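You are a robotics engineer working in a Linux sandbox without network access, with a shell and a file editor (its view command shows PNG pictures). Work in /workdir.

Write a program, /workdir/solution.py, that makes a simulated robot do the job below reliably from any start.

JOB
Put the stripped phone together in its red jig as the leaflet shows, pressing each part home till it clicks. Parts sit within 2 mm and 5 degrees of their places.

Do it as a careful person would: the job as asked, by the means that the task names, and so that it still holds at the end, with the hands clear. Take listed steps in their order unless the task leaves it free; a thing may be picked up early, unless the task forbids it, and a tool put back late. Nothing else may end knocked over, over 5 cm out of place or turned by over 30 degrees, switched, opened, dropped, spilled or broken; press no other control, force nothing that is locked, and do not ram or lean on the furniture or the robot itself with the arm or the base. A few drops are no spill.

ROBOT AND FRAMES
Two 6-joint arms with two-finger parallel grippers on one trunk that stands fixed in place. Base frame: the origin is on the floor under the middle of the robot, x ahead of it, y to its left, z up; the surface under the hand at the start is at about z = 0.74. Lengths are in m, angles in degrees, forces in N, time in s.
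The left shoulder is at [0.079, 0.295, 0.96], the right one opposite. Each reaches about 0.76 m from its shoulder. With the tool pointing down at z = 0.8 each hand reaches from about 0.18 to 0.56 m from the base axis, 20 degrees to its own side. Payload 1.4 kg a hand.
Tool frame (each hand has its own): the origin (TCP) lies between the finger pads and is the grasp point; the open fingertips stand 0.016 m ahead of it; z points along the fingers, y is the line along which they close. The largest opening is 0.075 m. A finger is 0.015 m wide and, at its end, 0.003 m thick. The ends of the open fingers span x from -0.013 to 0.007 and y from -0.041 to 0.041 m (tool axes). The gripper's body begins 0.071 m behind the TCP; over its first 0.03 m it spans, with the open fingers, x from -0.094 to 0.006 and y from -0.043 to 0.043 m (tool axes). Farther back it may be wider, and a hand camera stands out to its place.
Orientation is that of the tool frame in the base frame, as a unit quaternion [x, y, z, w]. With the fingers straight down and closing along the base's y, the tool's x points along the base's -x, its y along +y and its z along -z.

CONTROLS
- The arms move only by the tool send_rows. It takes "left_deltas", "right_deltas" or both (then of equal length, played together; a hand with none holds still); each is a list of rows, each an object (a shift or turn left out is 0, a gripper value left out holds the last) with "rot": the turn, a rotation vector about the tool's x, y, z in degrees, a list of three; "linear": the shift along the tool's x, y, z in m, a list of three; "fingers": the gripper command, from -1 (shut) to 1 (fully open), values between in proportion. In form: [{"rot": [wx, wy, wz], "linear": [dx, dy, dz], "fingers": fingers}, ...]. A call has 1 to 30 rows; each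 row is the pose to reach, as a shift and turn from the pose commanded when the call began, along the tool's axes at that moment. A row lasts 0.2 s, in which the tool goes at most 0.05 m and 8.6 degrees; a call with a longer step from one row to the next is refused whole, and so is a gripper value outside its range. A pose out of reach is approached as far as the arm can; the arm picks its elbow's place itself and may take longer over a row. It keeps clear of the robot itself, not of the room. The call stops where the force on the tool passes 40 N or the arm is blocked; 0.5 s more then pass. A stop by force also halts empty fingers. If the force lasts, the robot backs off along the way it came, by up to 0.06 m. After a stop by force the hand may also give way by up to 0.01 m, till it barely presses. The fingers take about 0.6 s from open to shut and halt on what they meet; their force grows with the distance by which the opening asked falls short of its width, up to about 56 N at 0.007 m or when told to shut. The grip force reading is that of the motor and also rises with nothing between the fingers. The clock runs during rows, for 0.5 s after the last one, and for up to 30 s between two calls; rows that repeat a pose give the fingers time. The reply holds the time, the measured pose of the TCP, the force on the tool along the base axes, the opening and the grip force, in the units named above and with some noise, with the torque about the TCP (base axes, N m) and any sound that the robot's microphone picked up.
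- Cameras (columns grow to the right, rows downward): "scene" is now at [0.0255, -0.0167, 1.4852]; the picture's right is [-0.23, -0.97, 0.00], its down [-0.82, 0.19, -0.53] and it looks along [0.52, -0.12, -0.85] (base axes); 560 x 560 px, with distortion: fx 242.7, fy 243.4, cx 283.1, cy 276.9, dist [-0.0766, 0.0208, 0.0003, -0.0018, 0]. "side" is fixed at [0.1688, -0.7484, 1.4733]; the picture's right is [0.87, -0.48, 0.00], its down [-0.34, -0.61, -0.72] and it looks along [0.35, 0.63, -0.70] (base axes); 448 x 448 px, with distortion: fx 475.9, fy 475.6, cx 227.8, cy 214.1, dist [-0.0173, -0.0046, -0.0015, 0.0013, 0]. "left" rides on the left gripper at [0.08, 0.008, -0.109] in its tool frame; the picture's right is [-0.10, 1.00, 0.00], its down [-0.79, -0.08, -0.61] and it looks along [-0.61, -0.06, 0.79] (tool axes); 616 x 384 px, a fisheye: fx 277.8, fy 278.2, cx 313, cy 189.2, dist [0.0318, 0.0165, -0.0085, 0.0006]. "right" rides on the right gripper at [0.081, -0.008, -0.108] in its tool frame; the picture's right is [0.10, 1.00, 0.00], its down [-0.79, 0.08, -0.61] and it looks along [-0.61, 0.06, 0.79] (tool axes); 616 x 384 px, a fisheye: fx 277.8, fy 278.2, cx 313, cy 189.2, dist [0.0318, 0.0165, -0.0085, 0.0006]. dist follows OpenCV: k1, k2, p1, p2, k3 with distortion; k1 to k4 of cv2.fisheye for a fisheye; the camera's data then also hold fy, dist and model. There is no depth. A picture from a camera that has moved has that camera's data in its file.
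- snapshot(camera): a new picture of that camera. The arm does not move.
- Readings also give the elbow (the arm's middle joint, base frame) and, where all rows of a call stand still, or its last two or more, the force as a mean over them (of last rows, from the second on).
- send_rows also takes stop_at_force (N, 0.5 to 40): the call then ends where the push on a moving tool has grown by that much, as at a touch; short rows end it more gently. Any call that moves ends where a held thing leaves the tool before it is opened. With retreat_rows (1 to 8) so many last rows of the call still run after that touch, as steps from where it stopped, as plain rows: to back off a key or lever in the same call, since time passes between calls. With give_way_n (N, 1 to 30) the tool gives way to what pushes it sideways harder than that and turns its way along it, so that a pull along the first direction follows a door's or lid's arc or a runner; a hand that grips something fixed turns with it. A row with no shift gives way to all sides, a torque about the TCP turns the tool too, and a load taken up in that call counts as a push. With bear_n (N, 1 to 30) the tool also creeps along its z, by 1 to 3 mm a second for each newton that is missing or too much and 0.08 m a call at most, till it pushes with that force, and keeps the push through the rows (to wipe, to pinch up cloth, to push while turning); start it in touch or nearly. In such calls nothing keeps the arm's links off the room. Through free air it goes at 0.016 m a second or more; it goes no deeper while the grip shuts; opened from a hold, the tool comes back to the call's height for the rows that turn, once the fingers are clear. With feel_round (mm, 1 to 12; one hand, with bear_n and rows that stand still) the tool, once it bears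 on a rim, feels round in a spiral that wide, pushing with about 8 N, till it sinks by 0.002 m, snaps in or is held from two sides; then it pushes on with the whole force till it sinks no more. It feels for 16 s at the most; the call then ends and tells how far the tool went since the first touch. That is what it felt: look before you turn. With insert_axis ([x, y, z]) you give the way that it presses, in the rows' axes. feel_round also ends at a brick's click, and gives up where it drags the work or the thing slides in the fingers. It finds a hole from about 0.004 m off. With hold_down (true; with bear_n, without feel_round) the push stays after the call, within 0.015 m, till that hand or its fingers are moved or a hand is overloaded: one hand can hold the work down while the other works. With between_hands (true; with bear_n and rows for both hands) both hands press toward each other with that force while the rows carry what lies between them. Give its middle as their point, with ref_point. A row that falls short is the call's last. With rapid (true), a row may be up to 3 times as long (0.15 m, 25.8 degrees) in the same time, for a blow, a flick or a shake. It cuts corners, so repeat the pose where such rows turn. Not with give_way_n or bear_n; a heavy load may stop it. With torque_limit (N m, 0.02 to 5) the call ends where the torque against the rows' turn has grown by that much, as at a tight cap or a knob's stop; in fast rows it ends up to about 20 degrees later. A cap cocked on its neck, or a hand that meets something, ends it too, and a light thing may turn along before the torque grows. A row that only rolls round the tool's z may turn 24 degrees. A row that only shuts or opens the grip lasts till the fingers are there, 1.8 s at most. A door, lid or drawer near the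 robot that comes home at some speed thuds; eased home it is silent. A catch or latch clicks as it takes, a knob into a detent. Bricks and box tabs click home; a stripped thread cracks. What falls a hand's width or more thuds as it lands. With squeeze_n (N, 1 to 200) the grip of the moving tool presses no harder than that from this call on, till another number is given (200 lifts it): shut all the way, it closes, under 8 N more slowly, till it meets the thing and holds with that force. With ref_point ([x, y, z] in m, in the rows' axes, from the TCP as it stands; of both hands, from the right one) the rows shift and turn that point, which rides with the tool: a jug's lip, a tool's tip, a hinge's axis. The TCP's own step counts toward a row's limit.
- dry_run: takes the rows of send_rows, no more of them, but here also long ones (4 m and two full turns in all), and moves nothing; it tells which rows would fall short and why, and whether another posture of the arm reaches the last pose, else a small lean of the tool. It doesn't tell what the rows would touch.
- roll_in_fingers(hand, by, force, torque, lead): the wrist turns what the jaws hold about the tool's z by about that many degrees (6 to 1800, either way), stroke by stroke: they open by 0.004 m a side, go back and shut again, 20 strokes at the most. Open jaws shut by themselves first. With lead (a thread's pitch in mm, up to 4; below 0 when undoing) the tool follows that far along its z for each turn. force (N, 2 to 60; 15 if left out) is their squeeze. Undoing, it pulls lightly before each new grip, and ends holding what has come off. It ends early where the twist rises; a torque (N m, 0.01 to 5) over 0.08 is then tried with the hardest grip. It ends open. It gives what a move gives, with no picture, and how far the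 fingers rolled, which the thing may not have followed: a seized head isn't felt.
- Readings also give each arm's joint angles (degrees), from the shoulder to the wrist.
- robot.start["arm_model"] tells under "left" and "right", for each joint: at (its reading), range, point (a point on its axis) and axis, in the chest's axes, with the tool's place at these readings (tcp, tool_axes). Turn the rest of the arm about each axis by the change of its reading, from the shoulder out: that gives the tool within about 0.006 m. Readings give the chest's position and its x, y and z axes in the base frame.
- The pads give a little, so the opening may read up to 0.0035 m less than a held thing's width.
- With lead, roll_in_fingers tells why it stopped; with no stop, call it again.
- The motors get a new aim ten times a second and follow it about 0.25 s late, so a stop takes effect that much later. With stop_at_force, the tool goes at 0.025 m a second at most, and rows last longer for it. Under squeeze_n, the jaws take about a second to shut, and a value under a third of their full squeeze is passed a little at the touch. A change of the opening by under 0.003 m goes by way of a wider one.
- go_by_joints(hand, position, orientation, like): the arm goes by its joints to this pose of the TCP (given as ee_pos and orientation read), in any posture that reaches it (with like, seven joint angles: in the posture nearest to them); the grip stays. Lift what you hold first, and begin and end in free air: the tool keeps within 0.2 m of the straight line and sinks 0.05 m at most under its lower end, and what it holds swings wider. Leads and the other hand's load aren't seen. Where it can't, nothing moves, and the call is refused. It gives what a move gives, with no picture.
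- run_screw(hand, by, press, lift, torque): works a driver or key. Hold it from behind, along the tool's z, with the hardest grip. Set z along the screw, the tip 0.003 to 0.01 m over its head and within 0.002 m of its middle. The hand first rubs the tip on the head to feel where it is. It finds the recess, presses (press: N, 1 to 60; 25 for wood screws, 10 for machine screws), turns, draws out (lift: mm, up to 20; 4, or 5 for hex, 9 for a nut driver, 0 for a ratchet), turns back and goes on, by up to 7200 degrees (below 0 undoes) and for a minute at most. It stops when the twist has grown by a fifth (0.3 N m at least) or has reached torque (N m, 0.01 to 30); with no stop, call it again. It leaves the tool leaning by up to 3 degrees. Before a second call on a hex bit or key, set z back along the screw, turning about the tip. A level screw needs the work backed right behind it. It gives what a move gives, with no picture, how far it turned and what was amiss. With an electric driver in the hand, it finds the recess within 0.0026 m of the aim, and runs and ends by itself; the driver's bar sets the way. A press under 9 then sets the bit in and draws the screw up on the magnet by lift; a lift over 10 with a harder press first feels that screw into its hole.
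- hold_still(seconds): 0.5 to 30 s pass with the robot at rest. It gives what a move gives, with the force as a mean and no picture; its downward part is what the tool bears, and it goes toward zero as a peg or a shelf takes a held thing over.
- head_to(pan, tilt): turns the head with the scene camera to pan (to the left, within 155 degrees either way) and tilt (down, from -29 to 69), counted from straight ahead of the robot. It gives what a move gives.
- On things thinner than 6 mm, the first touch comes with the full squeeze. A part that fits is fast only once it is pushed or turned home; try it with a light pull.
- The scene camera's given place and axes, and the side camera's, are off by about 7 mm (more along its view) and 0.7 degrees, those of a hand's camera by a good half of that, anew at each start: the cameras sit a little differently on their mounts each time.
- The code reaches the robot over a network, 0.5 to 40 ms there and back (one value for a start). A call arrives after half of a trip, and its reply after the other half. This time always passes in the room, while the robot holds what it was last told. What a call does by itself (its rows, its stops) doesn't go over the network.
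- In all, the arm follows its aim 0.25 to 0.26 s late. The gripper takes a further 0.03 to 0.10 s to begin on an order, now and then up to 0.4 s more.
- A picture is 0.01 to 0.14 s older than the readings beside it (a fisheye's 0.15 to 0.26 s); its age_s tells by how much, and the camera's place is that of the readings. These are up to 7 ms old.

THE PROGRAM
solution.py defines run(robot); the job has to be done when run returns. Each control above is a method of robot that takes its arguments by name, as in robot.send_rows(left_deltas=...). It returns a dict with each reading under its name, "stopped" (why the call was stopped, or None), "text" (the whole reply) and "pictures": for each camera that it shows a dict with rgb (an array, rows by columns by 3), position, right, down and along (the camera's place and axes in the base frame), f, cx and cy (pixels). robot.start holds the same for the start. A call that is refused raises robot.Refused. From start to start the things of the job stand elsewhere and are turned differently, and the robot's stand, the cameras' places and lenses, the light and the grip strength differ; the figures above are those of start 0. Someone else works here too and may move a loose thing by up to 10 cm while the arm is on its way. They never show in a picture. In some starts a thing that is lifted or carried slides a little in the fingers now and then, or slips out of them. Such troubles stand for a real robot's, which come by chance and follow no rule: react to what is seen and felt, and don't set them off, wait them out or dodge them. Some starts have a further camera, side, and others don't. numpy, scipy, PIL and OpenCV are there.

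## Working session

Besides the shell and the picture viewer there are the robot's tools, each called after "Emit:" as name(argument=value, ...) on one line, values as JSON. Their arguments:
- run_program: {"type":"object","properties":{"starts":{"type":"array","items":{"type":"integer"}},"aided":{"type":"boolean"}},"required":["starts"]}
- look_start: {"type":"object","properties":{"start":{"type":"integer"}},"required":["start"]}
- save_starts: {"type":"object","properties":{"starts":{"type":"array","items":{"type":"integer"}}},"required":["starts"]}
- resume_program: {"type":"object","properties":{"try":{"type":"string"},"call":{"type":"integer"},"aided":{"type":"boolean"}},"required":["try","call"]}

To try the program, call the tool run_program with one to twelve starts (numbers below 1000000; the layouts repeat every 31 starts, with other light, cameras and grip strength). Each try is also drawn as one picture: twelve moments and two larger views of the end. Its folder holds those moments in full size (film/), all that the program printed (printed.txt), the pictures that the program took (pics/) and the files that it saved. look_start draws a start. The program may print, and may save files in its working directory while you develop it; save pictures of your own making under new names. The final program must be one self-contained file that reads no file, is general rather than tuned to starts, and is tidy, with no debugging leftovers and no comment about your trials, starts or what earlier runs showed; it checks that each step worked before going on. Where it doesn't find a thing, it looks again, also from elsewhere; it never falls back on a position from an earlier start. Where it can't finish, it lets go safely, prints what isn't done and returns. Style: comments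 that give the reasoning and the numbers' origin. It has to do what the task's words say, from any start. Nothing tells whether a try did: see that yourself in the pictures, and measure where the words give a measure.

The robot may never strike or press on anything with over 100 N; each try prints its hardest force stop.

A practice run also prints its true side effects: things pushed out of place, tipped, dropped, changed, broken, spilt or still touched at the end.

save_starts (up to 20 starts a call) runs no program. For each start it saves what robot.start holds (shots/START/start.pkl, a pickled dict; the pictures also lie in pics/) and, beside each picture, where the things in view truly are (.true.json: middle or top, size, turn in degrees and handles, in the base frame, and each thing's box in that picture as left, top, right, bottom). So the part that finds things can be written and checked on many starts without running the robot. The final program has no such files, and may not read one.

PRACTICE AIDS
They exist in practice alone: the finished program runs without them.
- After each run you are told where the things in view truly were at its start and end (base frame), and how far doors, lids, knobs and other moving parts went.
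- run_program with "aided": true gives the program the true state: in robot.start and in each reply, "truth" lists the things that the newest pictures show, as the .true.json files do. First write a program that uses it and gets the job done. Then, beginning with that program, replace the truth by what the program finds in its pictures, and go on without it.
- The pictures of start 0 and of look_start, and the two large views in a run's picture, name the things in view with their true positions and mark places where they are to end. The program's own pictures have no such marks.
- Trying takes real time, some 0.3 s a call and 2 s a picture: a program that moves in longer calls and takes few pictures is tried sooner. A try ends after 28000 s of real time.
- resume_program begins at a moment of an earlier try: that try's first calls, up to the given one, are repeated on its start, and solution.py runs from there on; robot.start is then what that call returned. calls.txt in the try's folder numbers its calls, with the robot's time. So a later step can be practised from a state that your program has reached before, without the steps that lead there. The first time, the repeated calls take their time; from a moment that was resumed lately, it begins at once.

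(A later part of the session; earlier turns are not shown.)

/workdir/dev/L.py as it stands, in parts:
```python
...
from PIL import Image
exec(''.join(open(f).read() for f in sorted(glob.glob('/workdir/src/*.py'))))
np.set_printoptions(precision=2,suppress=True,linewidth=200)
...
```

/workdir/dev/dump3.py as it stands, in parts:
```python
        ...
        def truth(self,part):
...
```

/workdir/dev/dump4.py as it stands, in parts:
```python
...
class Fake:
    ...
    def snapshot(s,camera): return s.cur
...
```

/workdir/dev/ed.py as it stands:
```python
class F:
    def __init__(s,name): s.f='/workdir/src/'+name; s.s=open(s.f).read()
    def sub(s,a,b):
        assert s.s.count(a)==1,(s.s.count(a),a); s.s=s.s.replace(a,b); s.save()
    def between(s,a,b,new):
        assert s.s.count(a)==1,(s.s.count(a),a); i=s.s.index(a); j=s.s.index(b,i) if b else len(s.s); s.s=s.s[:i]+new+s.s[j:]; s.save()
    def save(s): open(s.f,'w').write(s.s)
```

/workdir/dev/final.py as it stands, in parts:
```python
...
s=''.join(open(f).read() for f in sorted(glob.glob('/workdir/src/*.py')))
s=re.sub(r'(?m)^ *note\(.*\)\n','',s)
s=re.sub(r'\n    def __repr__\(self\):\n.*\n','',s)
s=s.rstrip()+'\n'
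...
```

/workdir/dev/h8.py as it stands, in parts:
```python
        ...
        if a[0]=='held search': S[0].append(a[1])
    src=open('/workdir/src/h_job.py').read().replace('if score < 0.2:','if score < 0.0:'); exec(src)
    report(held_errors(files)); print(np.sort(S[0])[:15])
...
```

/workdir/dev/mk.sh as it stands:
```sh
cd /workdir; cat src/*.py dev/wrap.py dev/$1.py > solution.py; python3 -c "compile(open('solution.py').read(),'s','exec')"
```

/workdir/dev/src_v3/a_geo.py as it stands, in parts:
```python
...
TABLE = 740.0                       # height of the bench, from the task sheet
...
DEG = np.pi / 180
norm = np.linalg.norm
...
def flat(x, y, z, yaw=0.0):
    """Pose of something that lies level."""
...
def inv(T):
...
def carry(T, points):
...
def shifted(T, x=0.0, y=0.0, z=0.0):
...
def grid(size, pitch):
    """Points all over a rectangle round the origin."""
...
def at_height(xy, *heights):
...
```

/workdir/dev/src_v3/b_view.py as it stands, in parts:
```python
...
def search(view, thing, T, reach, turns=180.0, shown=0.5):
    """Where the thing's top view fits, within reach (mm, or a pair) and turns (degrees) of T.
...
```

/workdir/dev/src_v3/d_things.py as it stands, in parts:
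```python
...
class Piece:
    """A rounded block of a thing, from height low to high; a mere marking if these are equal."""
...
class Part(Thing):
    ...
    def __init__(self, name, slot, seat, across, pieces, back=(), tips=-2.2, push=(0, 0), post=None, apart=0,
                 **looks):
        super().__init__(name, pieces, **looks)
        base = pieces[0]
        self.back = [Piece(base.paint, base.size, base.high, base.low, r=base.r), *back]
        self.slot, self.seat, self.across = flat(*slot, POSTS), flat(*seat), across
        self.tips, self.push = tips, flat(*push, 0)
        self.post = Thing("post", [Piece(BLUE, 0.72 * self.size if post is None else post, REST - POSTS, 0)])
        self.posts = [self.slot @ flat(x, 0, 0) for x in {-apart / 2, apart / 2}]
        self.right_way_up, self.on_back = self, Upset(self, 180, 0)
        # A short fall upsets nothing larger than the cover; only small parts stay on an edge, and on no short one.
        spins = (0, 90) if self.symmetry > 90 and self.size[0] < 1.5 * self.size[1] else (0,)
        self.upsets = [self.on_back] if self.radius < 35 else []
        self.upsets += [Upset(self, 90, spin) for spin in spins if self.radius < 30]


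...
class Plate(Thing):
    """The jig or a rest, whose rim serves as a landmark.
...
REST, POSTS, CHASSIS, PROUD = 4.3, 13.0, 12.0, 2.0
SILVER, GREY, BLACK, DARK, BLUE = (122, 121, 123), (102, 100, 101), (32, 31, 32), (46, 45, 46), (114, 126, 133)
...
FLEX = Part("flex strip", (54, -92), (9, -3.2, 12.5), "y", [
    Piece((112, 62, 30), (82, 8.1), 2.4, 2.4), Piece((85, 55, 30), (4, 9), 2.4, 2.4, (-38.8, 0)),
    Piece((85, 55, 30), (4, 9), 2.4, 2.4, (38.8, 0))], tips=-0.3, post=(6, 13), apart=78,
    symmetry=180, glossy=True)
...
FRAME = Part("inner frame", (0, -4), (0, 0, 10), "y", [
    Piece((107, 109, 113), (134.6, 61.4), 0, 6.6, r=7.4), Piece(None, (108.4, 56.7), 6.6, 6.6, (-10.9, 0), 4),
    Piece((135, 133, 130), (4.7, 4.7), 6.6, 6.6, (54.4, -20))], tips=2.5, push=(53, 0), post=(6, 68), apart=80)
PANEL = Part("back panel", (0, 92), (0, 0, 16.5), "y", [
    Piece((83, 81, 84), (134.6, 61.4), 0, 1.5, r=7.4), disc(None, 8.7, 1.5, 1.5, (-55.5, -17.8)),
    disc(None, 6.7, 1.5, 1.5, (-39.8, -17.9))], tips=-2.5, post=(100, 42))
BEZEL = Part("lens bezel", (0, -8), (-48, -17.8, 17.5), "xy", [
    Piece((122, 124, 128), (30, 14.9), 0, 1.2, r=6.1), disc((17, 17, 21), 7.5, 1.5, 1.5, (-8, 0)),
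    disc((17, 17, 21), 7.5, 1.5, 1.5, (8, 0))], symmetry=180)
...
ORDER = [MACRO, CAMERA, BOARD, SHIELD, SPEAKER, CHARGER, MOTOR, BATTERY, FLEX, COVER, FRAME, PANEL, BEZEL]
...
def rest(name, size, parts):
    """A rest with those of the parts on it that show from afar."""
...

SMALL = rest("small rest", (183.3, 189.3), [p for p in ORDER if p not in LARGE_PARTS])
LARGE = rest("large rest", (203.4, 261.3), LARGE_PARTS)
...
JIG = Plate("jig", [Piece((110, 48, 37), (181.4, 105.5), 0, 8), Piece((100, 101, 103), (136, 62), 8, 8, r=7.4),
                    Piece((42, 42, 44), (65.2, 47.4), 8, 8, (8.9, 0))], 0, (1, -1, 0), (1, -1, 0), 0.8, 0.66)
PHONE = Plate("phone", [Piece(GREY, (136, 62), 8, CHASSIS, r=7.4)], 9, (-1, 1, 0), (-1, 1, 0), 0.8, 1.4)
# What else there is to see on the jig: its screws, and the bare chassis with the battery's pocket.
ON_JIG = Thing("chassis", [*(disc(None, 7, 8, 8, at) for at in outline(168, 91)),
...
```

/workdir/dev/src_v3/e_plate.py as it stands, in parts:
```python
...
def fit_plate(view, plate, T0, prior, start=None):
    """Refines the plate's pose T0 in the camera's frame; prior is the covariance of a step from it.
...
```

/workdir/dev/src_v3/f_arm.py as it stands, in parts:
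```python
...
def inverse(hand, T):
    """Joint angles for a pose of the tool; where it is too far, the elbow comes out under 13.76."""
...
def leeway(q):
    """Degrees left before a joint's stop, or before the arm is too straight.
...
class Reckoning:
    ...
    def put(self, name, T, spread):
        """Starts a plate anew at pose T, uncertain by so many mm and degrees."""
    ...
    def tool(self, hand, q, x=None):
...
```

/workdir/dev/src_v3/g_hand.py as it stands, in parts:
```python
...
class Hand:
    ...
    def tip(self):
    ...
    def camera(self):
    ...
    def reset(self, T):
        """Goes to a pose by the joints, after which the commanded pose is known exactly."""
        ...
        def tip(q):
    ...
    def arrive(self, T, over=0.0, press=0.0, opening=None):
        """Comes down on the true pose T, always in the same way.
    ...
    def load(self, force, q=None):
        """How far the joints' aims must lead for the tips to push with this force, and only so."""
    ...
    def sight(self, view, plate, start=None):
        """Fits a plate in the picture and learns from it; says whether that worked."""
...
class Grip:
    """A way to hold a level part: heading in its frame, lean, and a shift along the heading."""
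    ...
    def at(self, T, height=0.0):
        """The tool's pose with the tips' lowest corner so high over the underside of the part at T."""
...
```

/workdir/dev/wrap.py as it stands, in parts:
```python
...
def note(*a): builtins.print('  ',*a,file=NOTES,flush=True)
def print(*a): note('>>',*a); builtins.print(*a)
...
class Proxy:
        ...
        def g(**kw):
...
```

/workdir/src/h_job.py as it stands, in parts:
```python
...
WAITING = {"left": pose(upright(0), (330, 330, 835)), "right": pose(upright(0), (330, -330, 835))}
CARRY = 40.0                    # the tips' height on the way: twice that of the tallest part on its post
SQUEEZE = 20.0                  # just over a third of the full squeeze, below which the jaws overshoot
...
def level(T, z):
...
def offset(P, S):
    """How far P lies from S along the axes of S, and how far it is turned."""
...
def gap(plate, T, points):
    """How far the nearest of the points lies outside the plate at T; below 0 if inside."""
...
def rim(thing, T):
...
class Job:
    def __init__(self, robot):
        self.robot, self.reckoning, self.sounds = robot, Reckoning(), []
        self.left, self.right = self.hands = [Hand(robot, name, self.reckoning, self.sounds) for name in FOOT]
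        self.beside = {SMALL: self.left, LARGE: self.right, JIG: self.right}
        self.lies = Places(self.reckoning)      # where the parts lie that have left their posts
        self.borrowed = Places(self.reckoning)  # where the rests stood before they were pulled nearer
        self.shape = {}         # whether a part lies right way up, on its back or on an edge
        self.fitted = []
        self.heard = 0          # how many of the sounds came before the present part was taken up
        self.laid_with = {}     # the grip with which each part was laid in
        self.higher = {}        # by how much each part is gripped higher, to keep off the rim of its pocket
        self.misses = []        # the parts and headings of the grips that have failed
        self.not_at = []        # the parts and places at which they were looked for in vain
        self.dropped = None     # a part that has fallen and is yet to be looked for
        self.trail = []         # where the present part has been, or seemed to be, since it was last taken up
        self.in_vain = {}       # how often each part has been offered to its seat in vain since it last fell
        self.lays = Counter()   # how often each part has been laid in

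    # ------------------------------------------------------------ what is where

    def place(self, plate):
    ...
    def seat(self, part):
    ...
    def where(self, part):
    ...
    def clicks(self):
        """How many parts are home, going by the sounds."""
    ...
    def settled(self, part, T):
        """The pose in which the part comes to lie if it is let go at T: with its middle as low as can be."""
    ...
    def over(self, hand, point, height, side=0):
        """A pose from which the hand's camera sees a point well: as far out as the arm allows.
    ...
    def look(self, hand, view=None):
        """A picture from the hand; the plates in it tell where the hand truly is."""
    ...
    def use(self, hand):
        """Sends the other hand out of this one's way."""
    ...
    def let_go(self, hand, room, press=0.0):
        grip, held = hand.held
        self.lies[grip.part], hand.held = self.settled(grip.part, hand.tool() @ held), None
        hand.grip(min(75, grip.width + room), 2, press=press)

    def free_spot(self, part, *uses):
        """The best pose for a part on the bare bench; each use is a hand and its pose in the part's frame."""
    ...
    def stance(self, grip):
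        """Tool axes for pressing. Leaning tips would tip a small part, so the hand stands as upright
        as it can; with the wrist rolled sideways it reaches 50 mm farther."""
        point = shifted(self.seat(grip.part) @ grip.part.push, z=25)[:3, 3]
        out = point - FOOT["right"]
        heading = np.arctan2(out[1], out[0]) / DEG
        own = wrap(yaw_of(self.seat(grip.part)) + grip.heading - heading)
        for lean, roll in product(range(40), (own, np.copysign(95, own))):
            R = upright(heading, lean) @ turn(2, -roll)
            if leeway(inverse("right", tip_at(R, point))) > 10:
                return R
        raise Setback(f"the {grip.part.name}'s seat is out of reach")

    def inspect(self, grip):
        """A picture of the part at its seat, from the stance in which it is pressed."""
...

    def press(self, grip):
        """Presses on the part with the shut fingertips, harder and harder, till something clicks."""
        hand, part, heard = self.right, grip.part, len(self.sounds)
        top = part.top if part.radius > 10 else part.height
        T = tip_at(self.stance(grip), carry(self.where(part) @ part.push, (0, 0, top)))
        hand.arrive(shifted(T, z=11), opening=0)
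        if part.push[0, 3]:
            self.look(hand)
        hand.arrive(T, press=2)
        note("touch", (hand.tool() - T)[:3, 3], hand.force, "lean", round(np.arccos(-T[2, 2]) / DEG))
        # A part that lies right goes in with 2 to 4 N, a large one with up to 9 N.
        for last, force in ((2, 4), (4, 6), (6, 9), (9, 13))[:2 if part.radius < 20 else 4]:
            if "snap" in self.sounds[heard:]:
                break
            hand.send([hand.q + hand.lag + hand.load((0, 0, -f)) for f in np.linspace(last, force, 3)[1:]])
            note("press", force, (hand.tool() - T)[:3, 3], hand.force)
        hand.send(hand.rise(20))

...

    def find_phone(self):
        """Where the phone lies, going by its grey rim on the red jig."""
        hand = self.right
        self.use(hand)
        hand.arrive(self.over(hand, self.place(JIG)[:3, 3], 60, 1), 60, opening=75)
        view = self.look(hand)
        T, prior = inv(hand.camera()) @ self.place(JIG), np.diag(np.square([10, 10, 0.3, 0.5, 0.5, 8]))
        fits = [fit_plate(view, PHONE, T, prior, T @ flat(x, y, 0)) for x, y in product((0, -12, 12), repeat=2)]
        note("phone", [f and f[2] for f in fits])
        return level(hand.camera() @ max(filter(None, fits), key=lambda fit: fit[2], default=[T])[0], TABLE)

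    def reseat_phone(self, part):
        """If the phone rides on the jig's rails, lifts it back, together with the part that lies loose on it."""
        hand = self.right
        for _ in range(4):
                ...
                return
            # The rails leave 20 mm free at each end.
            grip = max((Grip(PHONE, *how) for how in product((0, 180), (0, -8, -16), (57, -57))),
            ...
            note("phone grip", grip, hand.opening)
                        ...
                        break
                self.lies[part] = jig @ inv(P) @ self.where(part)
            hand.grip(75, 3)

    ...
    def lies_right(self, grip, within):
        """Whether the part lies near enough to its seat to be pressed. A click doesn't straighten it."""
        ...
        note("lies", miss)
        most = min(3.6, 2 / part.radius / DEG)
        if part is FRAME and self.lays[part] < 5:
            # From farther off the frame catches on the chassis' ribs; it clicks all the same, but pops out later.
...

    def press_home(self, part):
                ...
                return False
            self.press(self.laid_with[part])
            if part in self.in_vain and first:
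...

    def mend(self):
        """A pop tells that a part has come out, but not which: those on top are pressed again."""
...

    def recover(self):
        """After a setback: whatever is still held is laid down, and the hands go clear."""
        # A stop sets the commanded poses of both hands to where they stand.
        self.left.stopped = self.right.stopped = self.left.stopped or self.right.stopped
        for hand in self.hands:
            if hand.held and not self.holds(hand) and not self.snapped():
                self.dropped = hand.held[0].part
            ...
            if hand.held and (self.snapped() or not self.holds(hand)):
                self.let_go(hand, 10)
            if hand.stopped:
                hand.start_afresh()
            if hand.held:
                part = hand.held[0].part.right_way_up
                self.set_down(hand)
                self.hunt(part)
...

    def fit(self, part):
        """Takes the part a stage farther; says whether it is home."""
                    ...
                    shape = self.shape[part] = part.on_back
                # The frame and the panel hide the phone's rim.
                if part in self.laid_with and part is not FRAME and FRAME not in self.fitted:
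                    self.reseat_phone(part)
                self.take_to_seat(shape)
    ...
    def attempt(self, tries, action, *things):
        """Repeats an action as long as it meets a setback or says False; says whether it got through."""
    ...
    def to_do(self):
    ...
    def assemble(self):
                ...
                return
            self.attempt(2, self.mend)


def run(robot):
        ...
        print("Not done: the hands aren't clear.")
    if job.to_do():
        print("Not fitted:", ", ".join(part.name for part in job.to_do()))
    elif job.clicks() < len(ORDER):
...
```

```bash
cd /workdir; grep -h "heard" runs/*/notes.txt | sed 's/^ *\[[0-9]* //; s/row [0-9]*/row N/' | sort | uniq -c | sort -rn | cut -c1-250| head; for f in $(grep -l "heard: pop" runs/*/notes.txt); do echo "== $f"; grep -B4 -A5 "heard: pop" $f | cut -c1-170; done | head -230
```

```text
    628 send_rows] ['heard: snap']
     28 send_rows] ['heard: pop']
      2 send_rows] ['heard: snap', 'stops so far: 1']
      2 send_rows] ['heard: snap', 'stopped in row N (right hand): the held thing left the tool; the commanded pose is now the measured one']
      1 send_rows] ['heard: snap, snap']
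      1 send_rows] ['heard: pop, pop', 'stopped in row N (right hand): the held thing left the tool; the commanded pose is now the measured one']
      1 send_rows] ['heard: pop', 'stops so far: 1']
      1    >> Not sure: a part popped out and wasn't heard to go home again.
== runs/022_start17/notes.txt
   press 6 [ 1.13 -0.51 -1.09] [2.9 0.3 8.2]
   press 9 [ 0.62 -0.13 -2.14] [ 2.3 -0.7 10. ]
   [350 send_rows] ['heard: snap']
   press 13 [ 0.14 -0.6  -3.48] [ 3.   0.8 14.5]
   [351 send_rows] ['heard: pop']
   look 353 right ['jig'] innov [-2.38 -0.66 -3.63]
   locate inner frame 0.87 [-1.81  0.   -0.  ]
      fit [-0.45  0.07  0.23] 12.0 TRUTH [ 1. -1. -1.] tilt 0 z [12. 18.]
   lies [ 0.21 -0.31 -1.33]
   look 355 right ['jig', 'large rest'] innov [1.54 1.25 1.46]
== runs/022_start20/notes.txt
   lies [ 1.05 -0.32 -0.01]
   touch [-1.25  0.88 -1.65] [-0.9 -1.   3.3] lean 0
   [252 send_rows] ['heard: snap']
   press 4 [-1.69  1.71 -2.35] [3.8 1.2 6.7]
   [253 send_rows] ['heard: pop']
   look 255 right ['jig'] innov [ 0.27 -0.04  0.14]
   locate battery 0.83 [-1.99  0.   -0.  ]
      fit [-2.25 -0.15  0.12] 12.0 TRUTH [0.1 0.  0. ] tilt 0 z [12. 16.]
   lies [-1.24 -0.45  0.11]
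   [257 send_rows] ['heard: snap']
--
   pick miss [-0.87 -1.28 -1.12  0.16  0.    0.16] [1.6 0.1 1. ]
   pick miss [-0.96 -1.49 -0.87  0.31  0.01 -0.08] [3.3 1.2 1.8]
   pick miss [-0.96 -0.04 -0.66  0.16 -0.16  0.08] [1.2 0.8 1.8]
   pick miss [-0.58 -0.1  -0.7  -0.09  0.08 -0.07] [ 1.2 -0.3  1.8]
   [307 send_rows] ['heard: pop, pop', 'stopped in row 3 (right hand): the held thing left the tool; the commanded pose is now the measured one']
   >> Setback: the right arm stopped: stopped in row 3 (right hand): the held thing left the tool; the commanded pose is now the measured one.
   stage flex strip [ 533.06 -138.17  753.1 ] -87.83015175366697 Grip(180, 4, -10)
   look 311 right ['jig'] innov [-0.09  0.07 -0.26]
   locate flex strip 0.07 [  3.12   4.16 -14.  ]
   look 313 right ['jig', 'large rest'] innov [-2.9   0.4   1.49]
== runs/022_start6/notes.txt
   touch [-0.26  0.77 -0.83] [-2.6 -1.5  2.6] lean 0
   press 4 [-0.37  0.67 -1.53] [-1.4 -0.5  5.1]
   [183 send_rows] ['heard: snap']
   press 6 [-0.17  0.95 -2.05] [2.7 1.2 8.4]
   [184 send_rows] ['heard: pop']
   look 186 right ['jig', 'large rest'] innov [-0.23  0.3  -0.08]
   locate loudspeaker 0.77 [-0.  -0.5  0. ]
      fit [-0.23 -0.4  -0.01] 12.0 TRUTH [ 0.7 -0.6  9. ] tilt 0 z [12. 16.]
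   lies [ 0.22 -0.11  8.71]
   touch [ 1.03 -1.09 -1.  ] [0.9 0.4 4.4] lean 0
   press 4 [ 0.83 -1.28 -1.67] [-1.2 -0.4  5.6]
   [190 send_rows] ['heard: snap']
   press 6 [ 1.22 -1.1  -2.3 ] [3.9 1.5 8.5]
   [191 send_rows] ['heard: pop']
   HOME? ['snap', 'pop', 'snap', 'pop'] TRUTH [ 0.7 -0.6  9. ] tilt 0 z [12. 16.]
   mend macro camera
   look 193 right ['jig', 'small rest'] innov [ 0.25 -2.41 -0.99]
   locate macro camera 0.64 [-4.5  1.  13. ]
      fit [-4.29 -0.51 10.67] 12.0 TRUTH [-0.5 -0.3  0. ] tilt 0 z [10. 15.]
--
   lies [ 0.01 -0.2   9.14]
   touch [0.73 0.13 0.74] [1.2 0.5 5. ] lean 0
   [218 send_rows] ['heard: snap']
   press 4 [0.73 0.32 0.45] [1.2 0.3 5.2]
   [219 send_rows] ['heard: pop']
   ===== ['charging board'] 219 548.2 4
   stage charging board [534.06  87.02 753.  ] -77.65343757111201 Grip(90, 36, 0)
   relay left Grip(90, 16, 0)
   look 222 left ['small rest', 'jig'] innov [-0.53 -0.13 -1.59]
   locate charging board 0.76 [ 0.  -0.5  0. ]
--
      fit [ 0.73 -0.22  7.81] 12.0 TRUTH [ 0.7 -0.6  9. ] tilt 0 z [12. 16.]
   lies [ 0.31 -0.19  7.81]
   [262 send_rows] ['heard: snap']
   touch [1.06 0.2  0.61] [3.9 0.8 6.1] lean 0
   [263 send_rows] ['heard: pop']
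   mend macro camera
   look 265 right ['jig', 'small rest'] innov [ 0.13 -1.75 -0.18]
   locate macro camera 0.6 [ 0.5  0.  13. ]
      fit [ 0.24 -0.76  9.6 ] 12.0 TRUTH [-0.5 -0.3  0. ] tilt 0 z [10. 15.]
   lies [ 0.03 -0.44  9.58]
--
   press 4 [-1.14  1.01 -1.34] [1.3 0.2 4.7]
   press 6 [-1.23  1.39 -2.04] [0.7 0.8 7.5]
   [356 send_rows] ['heard: snap']
   press 9 [-1.63  1.67 -2.73] [ 1.7  0.8 10.7]
   [357 send_rows] ['heard: pop']
   look 359 right ['jig'] innov [ 0.84 -0.    0.21]
   locate battery 0.78 [ 0.99 -0.99  0.  ]
      fit [ 0.55 -0.26 -0.81] 12.0 TRUTH [ 0.1 -1.   1. ] tilt 0 z [12. 16.]
   lies [-1.2  -0.36  1.64]
   stage battery [473.24 -98.29 752.  ] -89.10642561224026 Grip(180, 0, 0)
--
   press 6 [-0.27  0.88 -2.16] [-0.2  1.3  8.7]
   press 9 [-0.98  1.17 -3.14] [-0.6  0.3 10.4]
   [474 send_rows] ['heard: snap']
   press 13 [-1.77  1.94 -4.11] [-0.6 -0.8 13.7]
   [475 send_rows] ['heard: pop']
   look 477 right ['jig'] innov [0.27 0.33 0.08]
   locate battery 0.81 [-1.99 -0.99 -0.  ]
      fit [-2.24 -1.1   0.32] 12.0 TRUTH [-0.9  0.   0. ] tilt 0 z [12. 16.]
   lies [-1.72 -0.92  0.38]
   stage battery [472.68 -97.63 752.  ] -90.36684128469327 Grip(180, 0, 0)
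== runs/023_start1/notes.txt
   look 342 right ['jig'] innov [-0.27 -1.01 -1.42]
      miss [ 0.37 -1.07  4.73 -0.27 -0.7   0.14] [-0.3 -0.5  0.1] TRUTH [ 2.  -1.2 -1. ] tilt 1 z [23. 25.]
      miss [ 0.37  0.57  1.98  0.12 -0.12 -0.19] [1.7 1.  0.6] 
   [344 send_rows] ['heard: snap']
   [345 send_rows] ['heard: pop']
   held search 0.6287099128301701 [-1.25 -0.25  0.  ]
   in hand [-1.15 -0.12  0.01  0.01  0.01  0.02] [0.11 0.04 0.16 0.15 0.2  0.27] 14.200000000000001
   look 346 right ['jig'] innov [-0.67  0.94 -0.04]
      miss [-0.71 -0.09  1.5   0.09  0.2  -0.06] [-0.1 -1.9  0.3] TRUTH [ 0.  -0.2 -1. ] tilt 0 z [19. 21.]
      miss [-0.15 -0.14  3.63  0.02 -0.21  0.26] [-0.3 -1.1  0.7] 
== runs/023_start16/notes.txt
   in hand [ 0.04 -0.8  -0.    0.13 -0.01  0.13] [0.13 0.15 0.14 0.2  0.15 0.45] 17.1
   look 155 right ['jig'] innov [-0.76 -2.1   0.1 ]
      miss [ 2.92 -1.35  7.15 -0.19 -0.25  0.27] [1.8 0.3 1.5] TRUTH [2.6 0.3 1. ] tilt 1 z [18. 21.]
   [156 send_rows] ['heard: snap']
   [157 send_rows] ['heard: pop']
   held search 0.7828604681457824 [ 0.   -0.75  0.  ]
   in hand [ 0.04 -0.74  0.02  0.06 -0.02  0.27] [0.12 0.14 0.14 0.2  0.15 0.44] 17.1
   look 158 right ['jig'] innov [-0.05  0.03  0.17]
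      miss [ 0.14 -0.62  3.53 -0.22  0.02  0.18] [-3.8 -4.1  0.1] TRUTH [-0.4  1.3  1. ] tilt 1 z [15. 17.]
   opened [ 0.22 -0.23  3.92 -0.22  0.02  0.18]
== runs/023_start4/notes.txt
   in hand [ 2.25  0.01 -0.03 -0.   -0.05 -0.12] [0.12 0.12 0.16 0.15 0.21 0.42] 18.9
   look 135 right ['jig'] innov [ 0.88  0.15 -0.93]
      miss [ 0.71  2.05  6.96  0.14  0.45 -0.04] [ 0.4 -0.6  0.7] TRUTH [0.6 2.3 0. ] tilt 0 z [19. 21.]
   [136 send_rows] ['heard: snap']
   [137 send_rows] ['heard: pop']
   held search 0.46692802086575064 [ 2.   -0.25  0.  ]
   in hand [ 1.93  0.08  0.02 -0.01 -0.01 -0.07] [0.13 0.11 0.17 0.15 0.21 0.44] 18.9
   look 138 right ['jig'] innov [-0.16 -0.12 -0.45]
      miss [ 0.09 -0.99  2.06 -0.07 -0.04 -0.02] [2.7 0.9 1.1] TRUTH [-0.4 -0.7  0. ] tilt 0 z [14. 16.]
   [139 send_rows] ['heard: snap']
== runs/025_start0/notes.txt
   touch [-0.51  0.32 -1.77] [ 0.  -0.6  2.7] lean 0
   press 4 [-0.7   0.52 -2.86] [-1.6 -0.6  5.9]
   [437 send_rows] ['heard: snap']
   press 6 [-1.17  1.11 -3.45] [1.5 0.4 6.3]
   [438 send_rows] ['heard: pop']
   look 440 right ['jig'] innov [-0.22  0.81 -0.26]
   locate inner frame 0.84 [-0. -0.  0.]
      fit [ 0.48  0.24 -0.06] 12.0 tilt [0.  0.4] TRUTH [ 1.  0. -1.] tilt 0 z [11. 19.]
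   lies [ 0.03  0.5  -0.7 ]
   look 442 right ['jig'] innov [-0.34 -0.46 -0.18]
== runs/025_start19/notes.txt
   locate lens bezel 0.77 [ 0. -1.  0.]
      fit [ 0.08 -1.25 -0.89] 19.5 tilt [0.   0.13] TRUTH [-1.  -1.2  0. ] tilt 11 z [17. 22.]
   lies [-0.36 -1.38 -0.87]
   touch [-0.    0.21 -1.08] [0.9 1.2 3.6] lean 0
   [434 send_rows] ['heard: pop']
   press 4 [-0.01  0.11 -1.97] [2.2 1.6 7.1]
   press 6 [-0.31  0.12 -2.29] [-0.4 -0.1  6.9]
   look 438 right ['jig', 'small rest'] innov [0.17 0.05 0.14]
   locate lens bezel 0.78 [ 0.5 -2.   0. ]
      fit [ 0.6  -1.71  0.63] 19.5 tilt [0.   0.17] TRUTH [ 0.  -2.2  0. ] tilt 10 z [17. 21.]
== runs/025_start25/notes.txt
      fit [-2.6  -0.25 -0.4 ] 12.0 tilt [0.   0.05] TRUTH [-2.1 -0.2  0. ] tilt 0 z [12. 17.]
   lies [-2.42 -0.62 -0.46]
   [104 send_rows] ['heard: snap']
   touch [ 0.14 -0.32 -1.14] [0.9 0.4 3. ] lean 6
   [105 send_rows] ['heard: pop']
   look 107 right ['jig', 'small rest'] innov [ 0.09  0.39 -0.49]
   locate main camera 0.66 [ 2.5  0.5 -0. ]
      fit [2.24 0.22 2.65] 12.0 tilt [0.   0.03] TRUTH [-0.1 -0.2  0. ] tilt 0 z [12. 17.]
   lies [-0.11 -0.45  2.17]
   [109 send_rows] ['heard: snap']
--
   relay right 30 Grip(90, 16, 0)
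   look 543 right ['jig', 'small rest'] innov [ 1.39 -1.21  0.04]
   locate lens bezel 0.66 [3. 0. 0.]
      fit [ 3.23 -0.48  0.33] 8.0 tilt [0.   0.27] TRUTH [-17.  -19.2   2. ] tilt 45 z [ 8. 20.]
   [544 send_rows] ['heard: pop']
   pick miss [-4.14  2.04 -7.12 -0.25 -0.78 -0.16] [-2.1 -0.5  6.8]
   pick miss [-4.63  0.72 -7.5  -0.   -0.78 -0.08] [-2.1 -0.7  5.6]
   pick miss [-4.07  1.45 -7.35 -0.23 -0.78 -0.04] [1.6 0.2 6.6]
   closed 39.1 0.0 [-4.07  1.45 -7.35 -0.23 -0.78 -0.04]
   >> Setback: the fingers missed the lens bezel.
== runs/026_start37/notes.txt
   in hand [ 0.04 -0.77 -0.06  0.25 -0.01  0.21] [0.13 0.13 0.14 0.19 0.15 0.4 ] 17.3
   look 147 right ['jig'] innov [ 0.14 -0.12  0.13]
      miss [ 0.23 -1.47  4.1   0.06  0.14  0.07] [-1.7 -2.3  0.3] TRUTH [-0.4 -0.7  0. ] tilt 0 z [16. 18.]
   [148 send_rows] ['heard: snap']
   [149 send_rows] ['heard: pop']
   held search 0.5409183476752473 [-0.    0.25  0.  ]
   in hand [ 0.03  0.01 -0.15  0.02  0.01 -0.1 ] [0.13 0.14 0.14 0.21 0.15 0.43] 17.3
   look 150 right ['jig'] innov [-0.05  0.1  -0.11]
      miss [ 0.94 -0.67  2.37 -0.64 -0.02 -0.43] [-0.6 -0.8  1.7] TRUTH [ 0.6 -0.7  0. ] tilt 1 z [14. 16.]
   [151 send_rows] ['heard: snap']
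== runs/026_start43/notes.txt
   lies [-0.03  0.74 -0.72]
   touch [-0.23 -0.52  0.22] [ 0.1 -0.8  4.9] lean 0
   [260 send_rows] ['heard: snap']
   press 4 [-1.03 -0.65  0.02] [-2.9 -0.2  4.2]
   [261 send_rows] ['heard: pop']
   look 263 right ['jig', 'large rest'] innov [0.13 0.11 0.2 ]
   locate vibration motor 0.55 [ 0. -2. -0.]
      fit [-0.09 -1.57  0.47] 12.0 tilt [0.   0.01] TRUTH [ 0.2 -0.7 -3. ] tilt 0 z [12. 15.]
   lies [-0.15 -0.86 -0.25]
   [265 send_rows] ['heard: snap']
--
   look 432 right ['jig'] innov [ 1.07 -0.22  1.21]
      miss [-0.18  0.69  7.05  0.2  -0.32  0.22] [-2.1 -1.7  0.7] TRUTH [0.  0.8 0. ] tilt 1 z [22. 24.]
      miss [0.71 0.94 4.91 0.1  0.14 0.22] [0.  0.3 0.8] 
   [434 send_rows] ['heard: snap']
   [435 send_rows] ['heard: pop']
   held search 0.4574761988140491 [-0.25 -0.5   0.  ]
   in hand [-0.25 -0.52  0.03 -0.01 -0.03  0.53] [0.04 0.11 0.16 0.22 0.15 0.27] 29.1
   look 436 right ['jig'] innov [-1.04 -0.09 -1.17]
      miss [ 1.03 -0.16  3.62 -0.21  0.38  0.3 ] [-1.3 -0.7  1.2] TRUTH [1.  0.8 0. ] tilt 0 z [20. 22.]
      miss [-0.73  0.13  5.14 -0.24  0.05 -0.17] [0.8 0.  0.9] 
== runs/026_start61/notes.txt
      fit [ 1.06 -0.52 -1.62] 12.0 tilt [0.   0.05] TRUTH [ 1.9 -0.2  0. ] tilt 0 z [12. 17.]
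   lies [ 1.67 -0.14 -1.6 ]
   [74 send_rows] ['heard: snap']
   touch [-0.22  0.82 -0.64] [-0.8  0.1  3. ] lean 0
   [75 send_rows] ['heard: pop']
   look 77 right ['jig'] innov [ 0.18  0.14 -0.09]
   locate main camera 0.52 [-2.    0.    9.33]
      fit [-1.49  0.24  0.61] 12.0 tilt [0.   0.04] TRUTH [-0.1 -0.2  0. ] tilt 0 z [12. 17.]
   lies [ 0.09  0.2  -0.98]
   [79 send_rows] ['heard: snap']
--
      miss [-1.05  0.05  5.03 -0.28 -0.01  0.23] [-0.2 -0.3  1.4] 
      miss [-0.71  1.16  4.38  0.12  0.07  0.23] [ 0.8 -0.1  0.9] 
      miss [-0.47  0.98  6.35  0.36 -0.    0.07] [0.1 0.1 0.8] 
   [159 send_rows] ['heard: snap']
   [160 send_rows] ['heard: pop']
   held search 0.35412733363088394 [1.  0.5 0. ]
   in hand [ 0.86 -0.04  0.05  0.01 -0.02  0.03] [0.14 0.13 0.16 0.15 0.21 0.44] 19.099999999999998
   look 161 right ['jig'] innov [-0.54  0.92 -0.3 ]
      miss [ 0.78 -0.13  2.08 -0.01  0.05  0.01] [ 3.3  1.6 -0.2] TRUTH [0.6 0.3 0. ] tilt 0 z [14. 16.]
   opened [-0.32 -0.38  1.89 -0.01  0.05  0.17]
== runs/027_start33/notes.txt
```

```bash
cd /workdir; export OMP_NUM_THREADS=1 OPENBLAS_NUM_THREADS=1
grep -n "^def grid" -A6 src/*.py
cat > /tmp/e.py <<'EOF'
exec(open('/workdir/dev/ed.py').read())
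f=F('d_things.py')
f.sub('''PHONE = Plate("phone", [Piece(GREY, (136, 62), 8, CHASSIS, r=7.4)], 9, (-1, 1, 0), (-1, 1, 0), 0.8, 1.4)
''','''PHONE = phone(CHASSIS)
''')
f.sub('''SMALL = rest("small rest"''','''def phone(top):
    """The phone as a whole, with its rim built up to this height."""
    return Plate("phone", [Piece(GREY, (136, 62), 8, top, r=7.4)], 9, (-1, 1, 0), (-1, 1, 0), 0.8, 1.4)


SMALL = rest("small rest"''')
f=F('h_job.py')
f.sub('''        self.lays = Counter()   # how often each part has been laid in
''','''        self.lays = Counter()   # how often each part has been laid in
        self.jolted = False     # whether the phone may have left its place since it was last seen there
''')
f.between('    def find_phone(self):','            # The rails leave 20 mm','''    def find_phone(self, side):
        """Where the phone lies, going by its grey rim on the red jig; None if that can't be made out."""
        hand = self.right
        self.use(hand)
        hand.arrive(self.over(hand, self.place(JIG)[:3, 3], 60, side), 60, opening=75)
        view = self.look(hand)
        built = phone(max([CHASSIS] + [p.seat[2, 3] + p.top for p in (FRAME, PANEL) if p in self.fitted]))
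        T, prior = inv(hand.camera()) @ self.place(JIG), np.diag(np.square([10, 10, 0.3, 0.5, 0.5, 8]))
        fits = [fit_plate(view, built, T, prior, T @ flat(x, y, 0)) for x, y in product((0, -12, 12), repeat=2)]
        note("phone", [f and f[2] for f in fits])
        return level(hand.camera() @ max(filter(None, fits), key=lambda fit: fit[2])[0], TABLE) if any(fits) else None

    def reseat_phone(self, *loose):
        """If the phone rides on the jig's rails, lifts it back, together with what lies loose on it."""
        hand = self.right
        for side in (1, 1, -1, 1):
            P, jig = self.find_phone(side), self.place(JIG)
            if P is None:
                continue
            # In its place it seems up to 0.7 mm off.
            self.jolted = norm(rim(PHONE, P) - rim(PHONE, jig), axis=1).max() > 1.2
            note("phone at", offset(P, jig), norm(rim(PHONE, P) - rim(PHONE, jig), axis=1).max(), self.robot.truth.get("bare chassis"))
            if not self.jolted:
                return
''')
f.sub('''                self.lies[part] = jig @ inv(P) @ self.where(part)
            hand.grip(75, 3)''','''                for part in loose:
                    self.lies[part] = jig @ inv(P) @ self.where(part)
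            hand.grip(75, 3)''')
f.sub('''        self.lies[grip.part], hand.held = self.settled(grip.part, hand.tool() @ held), None
''','''        self.lies[grip.part], hand.held = self.settled(grip.part, hand.tool() @ held), None
        # A part that has clicked while it was held may have taken the phone along.
        self.jolted |= len(self.sounds) > self.heard
''')
f.sub('''self.left.stopped or self.right.stopped
''','''self.left.stopped or self.right.stopped
        self.jolted |= self.right.stopped and gap(JIG, self.place(JIG), self.right.tip()) < 0
''' if 0 else '''self.left.stopped or self.right.stopped
        self.jolted |= self.right.stopped
''')
f.sub('''                self.let_go(hand, 10)
            if hand.stopped:
''','''                self.let_go(hand, 10)
            elif hand.stopped and not hand.held:
                # The fingers may just have shut on something that is fast.
                hand.grip(min(75, hand.opening + 9), 3)
            if hand.stopped:
''')
f.sub('''                return
            self.attempt(2, self.mend)
''','''                return
            if self.jolted or not self.to_do():
                self.attempt(2, self.reseat_phone)
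            self.attempt(2, self.mend)
''')
f.sub('''    if job.to_do():
        print("Not fitted''','''    if job.jolted:
        print("Not sure: the phone wasn't seen to lie square in its jig.")
    if job.to_do():
        print("Not fitted''')
f.sub('''                # The frame and the panel hide the phone's rim.
                if part in self.laid_with and part is not FRAME and FRAME not in self.fitted:
''','''                # A loose frame or panel hides the phone's rim.
                if part in self.laid_with and part not in (FRAME, PANEL):
''')
f.sub('''    def press(self, grip):
''','''    def press(self, grip, spot):
''')
f.sub('''"""Presses on the part with the shut fingertips, harder''','''"""Presses on a spot of the part with the shut fingertips, harder''')
f.sub("carry(self.where(part) @ part.push, (0, 0, top)))","carry(self.where(part), spot + (0, 0, top)))")
f.sub("        if part.push[0, 3]:\n","        if norm(spot) > 20:\n")
f.sub("self.press(self.laid_with[part])","self.press(self.laid_with[part], part.push)")
f.sub("point = shifted(self.seat(grip.part) @ grip.part.push, z=25)[:3, 3]","point = carry(self.seat(grip.part), grip.part.push + (0, 0, 25))")
F('d_things.py').sub("tips, flat(*push, 0)","tips, np.array([*push, 0.0])")
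f=F('h_job.py')
f.between('    def mend(self):','    def recover(self):','''    def bare_spot(self, part):
        """Where the tips can press a fitted part, 4 mm clear of the later ones; None if it is covered."""
        # The frame is open but for its lower end.
        later = [p for p in self.fitted[self.fitted.index(part) + 1:] if p is not FRAME or part.seat[0, 3] > 40]
        spots = [spot for spot in (part.push, *at_height(grid(part.size - 6, 2), 0))
                 if all(gap(p, p.seat, carry(part.seat, spot)) > 4 for p in later)]
        return min(spots, key=lambda spot: norm(spot - part.push), default=None)

    def mend(self):
        """A pop tells that a part has come out, but not which: those within reach are pressed again."""
        last = self.fitted[-1]
        # Large parts pop out by themselves; small ones are mostly pushed out by a later neighbour.
        for part in sorted(self.fitted, key=lambda p: (p is last, gap(last, last.seat, rim(p, p.seat)))):
            grip, spot = self.laid_with[part], self.bare_spot(part)
            if self.clicks() >= len(self.fitted) or spot is None:
                continue
            note("mend", part.name, spot)
            if (spot != part.push).any() or FRAME in self.fitted and part is not last:
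                # Half covered, it can neither be made out nor have gone anywhere.
                self.inspect(grip)
            elif not self.lies_right(grip, 4) and (
                    part is FRAME or norm(offset(self.where(part), self.seat(part))[:2]) > 4):
                self.fitted.remove(part)
                return
            self.lies[part] = self.seat(part)
            self.press(grip, spot)

''')
f.sub('''        most = min(3.6, 2 / part.radius / DEG)
''','''        # The corners of a part must be within 2 mm, or they rest on its pocket's walls; the flex has no pocket.
        most = 4 if part is FLEX else min(3.6, 2 / part.radius / DEG)
''')
EOF
python3 /tmp/e.py; grep -n "\.push" src/*.py
```

```text
src/a_geo.py:94:def grid(size, pitch):
src/a_geo.py-95-    """Points all over a rectangle round the origin."""
src/a_geo.py-96-    return np.array(list(product(*[np.linspace(-a / 2, a / 2, int(a / pitch) + 2) for a in size])))
src/a_geo.py-97-
src/a_geo.py-98-
src/a_geo.py-99-def at_height(xy, *heights):
src/a_geo.py-100-    return np.vstack([np.c_[xy, np.full(len(xy), float(z))] for z in heights])
src/d_things.py:61:        self.tips, self.push = tips, np.array([*push, 0.0])
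src/h_job.py:563:        point = carry(self.seat(grip.part), grip.part.push + (0, 0, 25))
src/h_job.py:764:            self.press(self.laid_with[part], part.push)
src/h_job.py:774:        spots = [spot for spot in (part.push, *at_height(grid(part.size - 6, 2), 0))
src/h_job.py:776:        return min(spots, key=lambda spot: norm(spot - part.push), default=None)
src/h_job.py:787:            if (spot != part.push).any() or FRAME in self.fitted and part is not last:
```

```bash
cd /workdir; export OMP_NUM_THREADS=1 OPENBLAS_NUM_THREADS=1; head -30 src/a_geo.py; grep -n "def mend" -A22 src/h_job.py
```

```text
"""Puts the stripped phone together in its jig. Lengths are in mm, angles in degrees, forces in N.

The head camera finds the jig and the two rests with the parts. The arms' readings are several mm and
degrees off, so every picture from a hand fits the rims of these three plates, and a Kalman filter
learns from that where the hands truly are. Each part, in the leaflet's order, is then found on its
post, taken (by way of the bare bench if the right hand can't take it as its seat needs), measured in
the fingers, let go just over its seat, looked at, and pressed till it is heard to click. A part that
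has slipped or been moved is looked for, and one that has fallen upside down is turned over.
"""
import re
from collections import Counter, UserDict
from itertools import islice, product

import cv2
import numpy as np
from scipy.ndimage import gaussian_filter1d, median
from scipy.optimize import linprog
from scipy.spatial.transform import Rotation
from scipy.special import ndtr

# ---------------------------------------------------------------- geometry

TABLE = 740.0                       # height of the bench, from the task sheet
DOWN = np.diag([-1.0, 1.0, -1.0])   # tool axes with the fingers straight down
DEG = np.pi / 180
norm = np.linalg.norm


def turn(axis, angle):
    """Rotation about base axis 0, 1 or 2."""
778:    def mend(self):
779-        """A pop tells that a part has come out, but not which: those within reach are pressed again."""
780-        last = self.fitted[-1]
781-        # Large parts pop out by themselves; small ones are mostly pushed out by a later neighbour.
782-        for part in sorted(self.fitted, key=lambda p: (p is last, gap(last, last.seat, rim(p, p.seat)))):
783-            grip, spot = self.laid_with[part], self.bare_spot(part)
784-            if self.clicks() >= len(self.fitted) or spot is None:
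785-                continue
786-            note("mend", part.name, spot)
787-            if (spot != part.push).any() or FRAME in self.fitted and part is not last:
788-                # Half covered, it can neither be made out nor have gone anywhere.
789-                self.inspect(grip)
790-            elif not self.lies_right(grip, 4) and (
791-                    part is FRAME or norm(offset(self.where(part), self.seat(part))[:2]) > 4):
792-                self.fitted.remove(part)
793-                return
794-            self.lies[part] = self.seat(part)
795-            self.press(grip, spot)
796-
797-    def recover(self):
798-        """After a setback: whatever is still held is laid down, and the hands go clear."""
799-        # A stop sets the commanded poses of both hands to where they stand.
800-        self.left.stopped = self.right.stopped = self.left.stopped or self.right.stopped
```

```bash
cd /workdir; export OMP_NUM_THREADS=1 OPENBLAS_NUM_THREADS=1
cat > /tmp/e.py <<'EOF'
exec(open('/workdir/dev/ed.py').read())
f=F('h_job.py')
f.between('    def mend(self):','    def recover(self):','''    def has_shifted(self, part):
        """Whether a part that had clicked is now seen too far off to be pressed again."""
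        try:
            askew = not self.lies_right(self.laid_with[part], 4)
        except Lost:
            return False
        return askew and (part is FRAME or norm(offset(self.where(part), self.seat(part))[:2]) > 4)

    def mend(self):
        """A pop tells that a part has come out, but not which: those within reach are pressed again."""
        last = self.fitted[-1]
        # The last has only just been pressed, so its neighbours come first.
        for part in sorted(self.fitted, key=lambda p: (p is last, gap(last, last.seat, rim(p, p.seat)))):
            spot = self.bare_spot(part) if self.clicks() < len(self.fitted) else None
            if spot is None:
                continue
            note("mend", part.name, spot)
            if (spot != part.push).any() or FRAME in self.fitted and part is not last:
                # A half covered part can't have gone anywhere; the picture only tells where the hand is.
                self.inspect(self.laid_with[part])
            elif self.has_shifted(part):
                self.fitted.remove(part)
                return
            self.lies[part] = self.seat(part)
            self.press(self.laid_with[part], spot)

''')
EOF
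python3 /tmp/e.py
cat > dev/e17.py <<'EOF'
def ch(robot):
    t=robot.truth.get('bare chassis') or robot.truth.get('grey back panel'); p=robot.truth.get('grey back panel'); return (t['centre'],t['yaw'],t['tilt']),(p['centre'],p['yaw'],p['tilt'])
def main(robot):
    pics={c:robot.snapshot(camera=c)['pictures'][c] for c in ('left','right','scene')}
    robot.start=dict(robot.start,pictures=pics)
    job=Job(robot)
    for h in job.hands:
        h.reset(shifted(WAITING[h.name],z=40)); h.grip(75,4)
    robot.start=dict(robot.last,pictures={c:robot.snapshot(camera=c)['pictures'][c] for c in ('left','right')})
    job=Job(robot); h=job.right
    job.reckoning.put(JIG.name,flat(478,-40,TABLE,-90),(12,2)); job.reckoning.put(SMALL.name,flat(519,207,TABLE,-96),(12,2)); job.reckoning.put(LARGE.name,flat(480,-300,TABLE,-63),(12,2))
    for p in ORDER: job.fitted.append(p); job.lies.data[p]=p.seat; job.laid_with[p]=Grip(p,180,0); job.sounds.append('snap')
    h.arrive(job.over(h,job.place(JIG)[:3,3],110),110,opening=75); v=h.look()
    h.sight(v,JIG,next(search(v,JIG,inv(h.camera())@job.place(JIG),55,10))[0])
    for pt in (job.place(JIG),(job.place(JIG)+job.place(LARGE))/2):
        h.arrive(job.over(h,pt[:3,3],60),60); job.look(h)
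    job.inspect(job.laid_with[BEZEL]); job.inspect(job.laid_with[PANEL])
    job.attempt(2,job.reseat_phone); note('RESULT',job.jolted,ch(robot),job.sounds[13:])
    for off in ((0,4,-3),(7,-3,4),(-4,0,0)):
        def spoil():
            jig=job.place(JIG); g=max((Grip(PHONE,*how) for how in product((0,180),(0,-8,-16),(57,-57))),key=lambda g:min(leeway(inverse('right',g.at(jig,30))),12))
            h.arrive(g.at(jig,30),CARRY,opening=75); h.arrive(g.at(jig,8),press=2); h.grip(g.width-5,7,press=2,squeeze_n=SQUEEZE)
            h.arrive(g.at(jig@flat(off[0],off[1],0,off[2]),14)); h.grip(75,3)
        job.attempt(1,spoil); note('SPOILT',off)
        job.attempt(2,job.reseat_phone); note('RESULT',job.jolted,ch(robot),job.sounds[13:])
    job.sounds.append('pop'); job.attempt(1,job.mend); job.attempt(1,job.leave); robot.snapshot(camera='scene'); note('END',ch(robot),job.sounds[13:])
EOF
sh dev/mk.sh e17
cat > /tmp/chk3.py <<'EOF'
import sys,pickle,glob,re
s=''.join(open(f).read() for f in sorted(glob.glob('/workdir/src/*.py'))); s=re.sub(r'(?m)^ *note\(.*\)\n','',s); exec(s)
class R: pass
r=R(); r.start=pickle.load(open('/workdir/shots/0/start.pkl','rb')); job=Job(r)
import time
for n in (4,8,9,10,11,12,13):
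    job.fitted=ORDER[:n]; t=time.time()
    print(n,[(p.name,None if (b:=job.bare_spot(p)) is None else b[:2].round(1).tolist()) for p in job.fitted],time.time()-t)
EOF
python3 /tmp/chk3.py
```

```text
4 [('macro camera', [0.0, 0.0]), ('main camera', [0.0, 0.0]), ('main board', [8.9, 0.0]), ('copper shield', [0.0, 0.0])] 0.00649571418762207
8 [('macro camera', [0.0, 0.0]), ('main camera', [0.0, 0.0]), ('main board', [8.9, 0.0]), ('copper shield', [0.0, 0.0]), ('loudspeaker', [0.0, 0.0]), ('charging board', [0.0, 0.0]), ('vibration motor', [0.0, 0.0]), ('battery', [0.0, 0.0])] 0.027132272720336914
9 [('macro camera', [0.0, 0.0]), ('main camera', [0.0, 0.0]), ('main board', [8.9, 0.0]), ('copper shield', [0.0, 0.0]), ('loudspeaker', [0.0, 0.0]), ('charging board', [0.9, -0.9]), ('vibration motor', [0.0, 0.0]), ('battery', [0.0, 6.8]), ('flex strip', [0.0, 0.0])] 0.043630361557006836
10 [('macro camera', None), ('main camera', None), ('main board', None), ('copper shield', None), ('loudspeaker', [0.0, 0.0]), ('charging board', [0.9, -0.9]), ('vibration motor', [0.0, 0.0]), ('battery', [0.0, 6.8]), ('flex strip', [0.0, 0.0]), ('board cover', [0.0, 0.0])] 0.05722308158874512
11 [('macro camera', None), ('main camera', None), ('main board', None), ('copper shield', None), ('loudspeaker', None), ('charging board', None), ('vibration motor', None), ('battery', [0.0, 6.8]), ('flex strip', [0.0, 0.0]), ('board cover', [0.0, 0.0]), ('inner frame', [53.0, 0.0])] 0.06549239158630371
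12 [('macro camera', None), ('main camera', None), ('main board', None), ('copper shield', None), ('loudspeaker', None), ('charging board', None), ('vibration motor', None), ('battery', None), ('flex strip', None), ('board cover', None), ('inner frame', None), ('back panel', [0.0, 0.0])] 0.11247968673706055
13 [('macro camera', None), ('main camera', None), ('main board', None), ('copper shield', None), ('loudspeaker', None), ('charging board', None), ('vibration motor', None), ('battery', None), ('flex strip', None), ('board cover', None), ('inner frame', None), ('back panel', [0.0, 0.0]), ('lens bezel', [0.0, 0.0])] 0.14410138130187988
```

Emit:
resume_program(try="042_start171", call=441, aided=true)

```text
start 171: the program ran to its end; ended at 1550 s after 212 calls; force stops 1, the hardest at 40 N; side effects: none; picture: runs/043_start171/film.png
truly, at the start (base frame, m): main camera middle [0.457, 0.213, 0.755], turned -96.0 degrees; green main board middle [0.518, 0.269, 0.755], turned -96.0 degrees; copper shield middle [0.568, 0.139, 0.754], turned -96.0 degrees; blue charging board middle [0.505, 0.146, 0.754], turned -96.0 degrees; black loudspeaker middle [0.581, 0.262, 0.755], turned -96.0 degrees; white phone battery middle [0.374, -0.295, 0.755], turned -63.0 degrees; orange flex strip middle [0.422, -0.39, 0.754], turned -63.0 degrees; black board cover middle [0.573, 0.201, 0.756], turned -96.0 degrees; silver inner frame middle [0.476, -0.302, 0.756], turned -63.0 degrees; grey back panel middle [0.562, -0.258, 0.754], turned -63.0 degrees; twin lens bezel middle [0.511, 0.208, 0.754], turned -96.0 degrees; bare chassis middle [0.478, -0.04, 0.75], turned -90.0 degrees; small parts rest middle [0.519, 0.207, 0.746], turned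 -96.0 degrees; large parts rest middle [0.48, -0.3, 0.746], turned -63.0 degrees; orange plug middle [0.379, 0.623, 0.745], turned -90.0 degrees
truly, at the end (base frame, m): green main board middle [0.486, 0.005, 0.752], turned -90.0 degrees; copper shield middle [0.49, 0.011, 0.754], turned -90.0 degrees; blue charging board middle [0.474, -0.094, 0.752], turned -90.0 degrees; black loudspeaker middle [0.495, -0.094, 0.753], turned -91.0 degrees; white phone battery middle [0.478, -0.049, 0.753], turned -90.0 degrees; orange flex strip middle [0.475, -0.049, 0.754], turned -90.0 degrees; black board cover middle [0.478, 0.005, 0.754], turned -91.0 degrees; silver inner frame middle [0.478, -0.041, 0.754], turned -90.0 degrees; grey back panel middle [0.478, -0.041, 0.758], turned -90.0 degrees; twin lens bezel middle [0.46, 0.007, 0.76], turned -90.0 degrees; large parts rest middle [0.48, -0.3, 0.746], turned -63.0 degrees; small parts rest middle [0.519, 0.207, 0.746], turned -96.0 degrees; orange plug middle [0.379, 0.623, 0.745], turned -90.0 degrees; bare chassis middle [0.478, -0.04, 0.75], turned -90.0 degrees; microscope head middle [0.51, -0.62, 0.818], turned -90.0 degrees; silver camera tube middle [0.628, -0.61, 0.763], turned -90.0 degrees
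```

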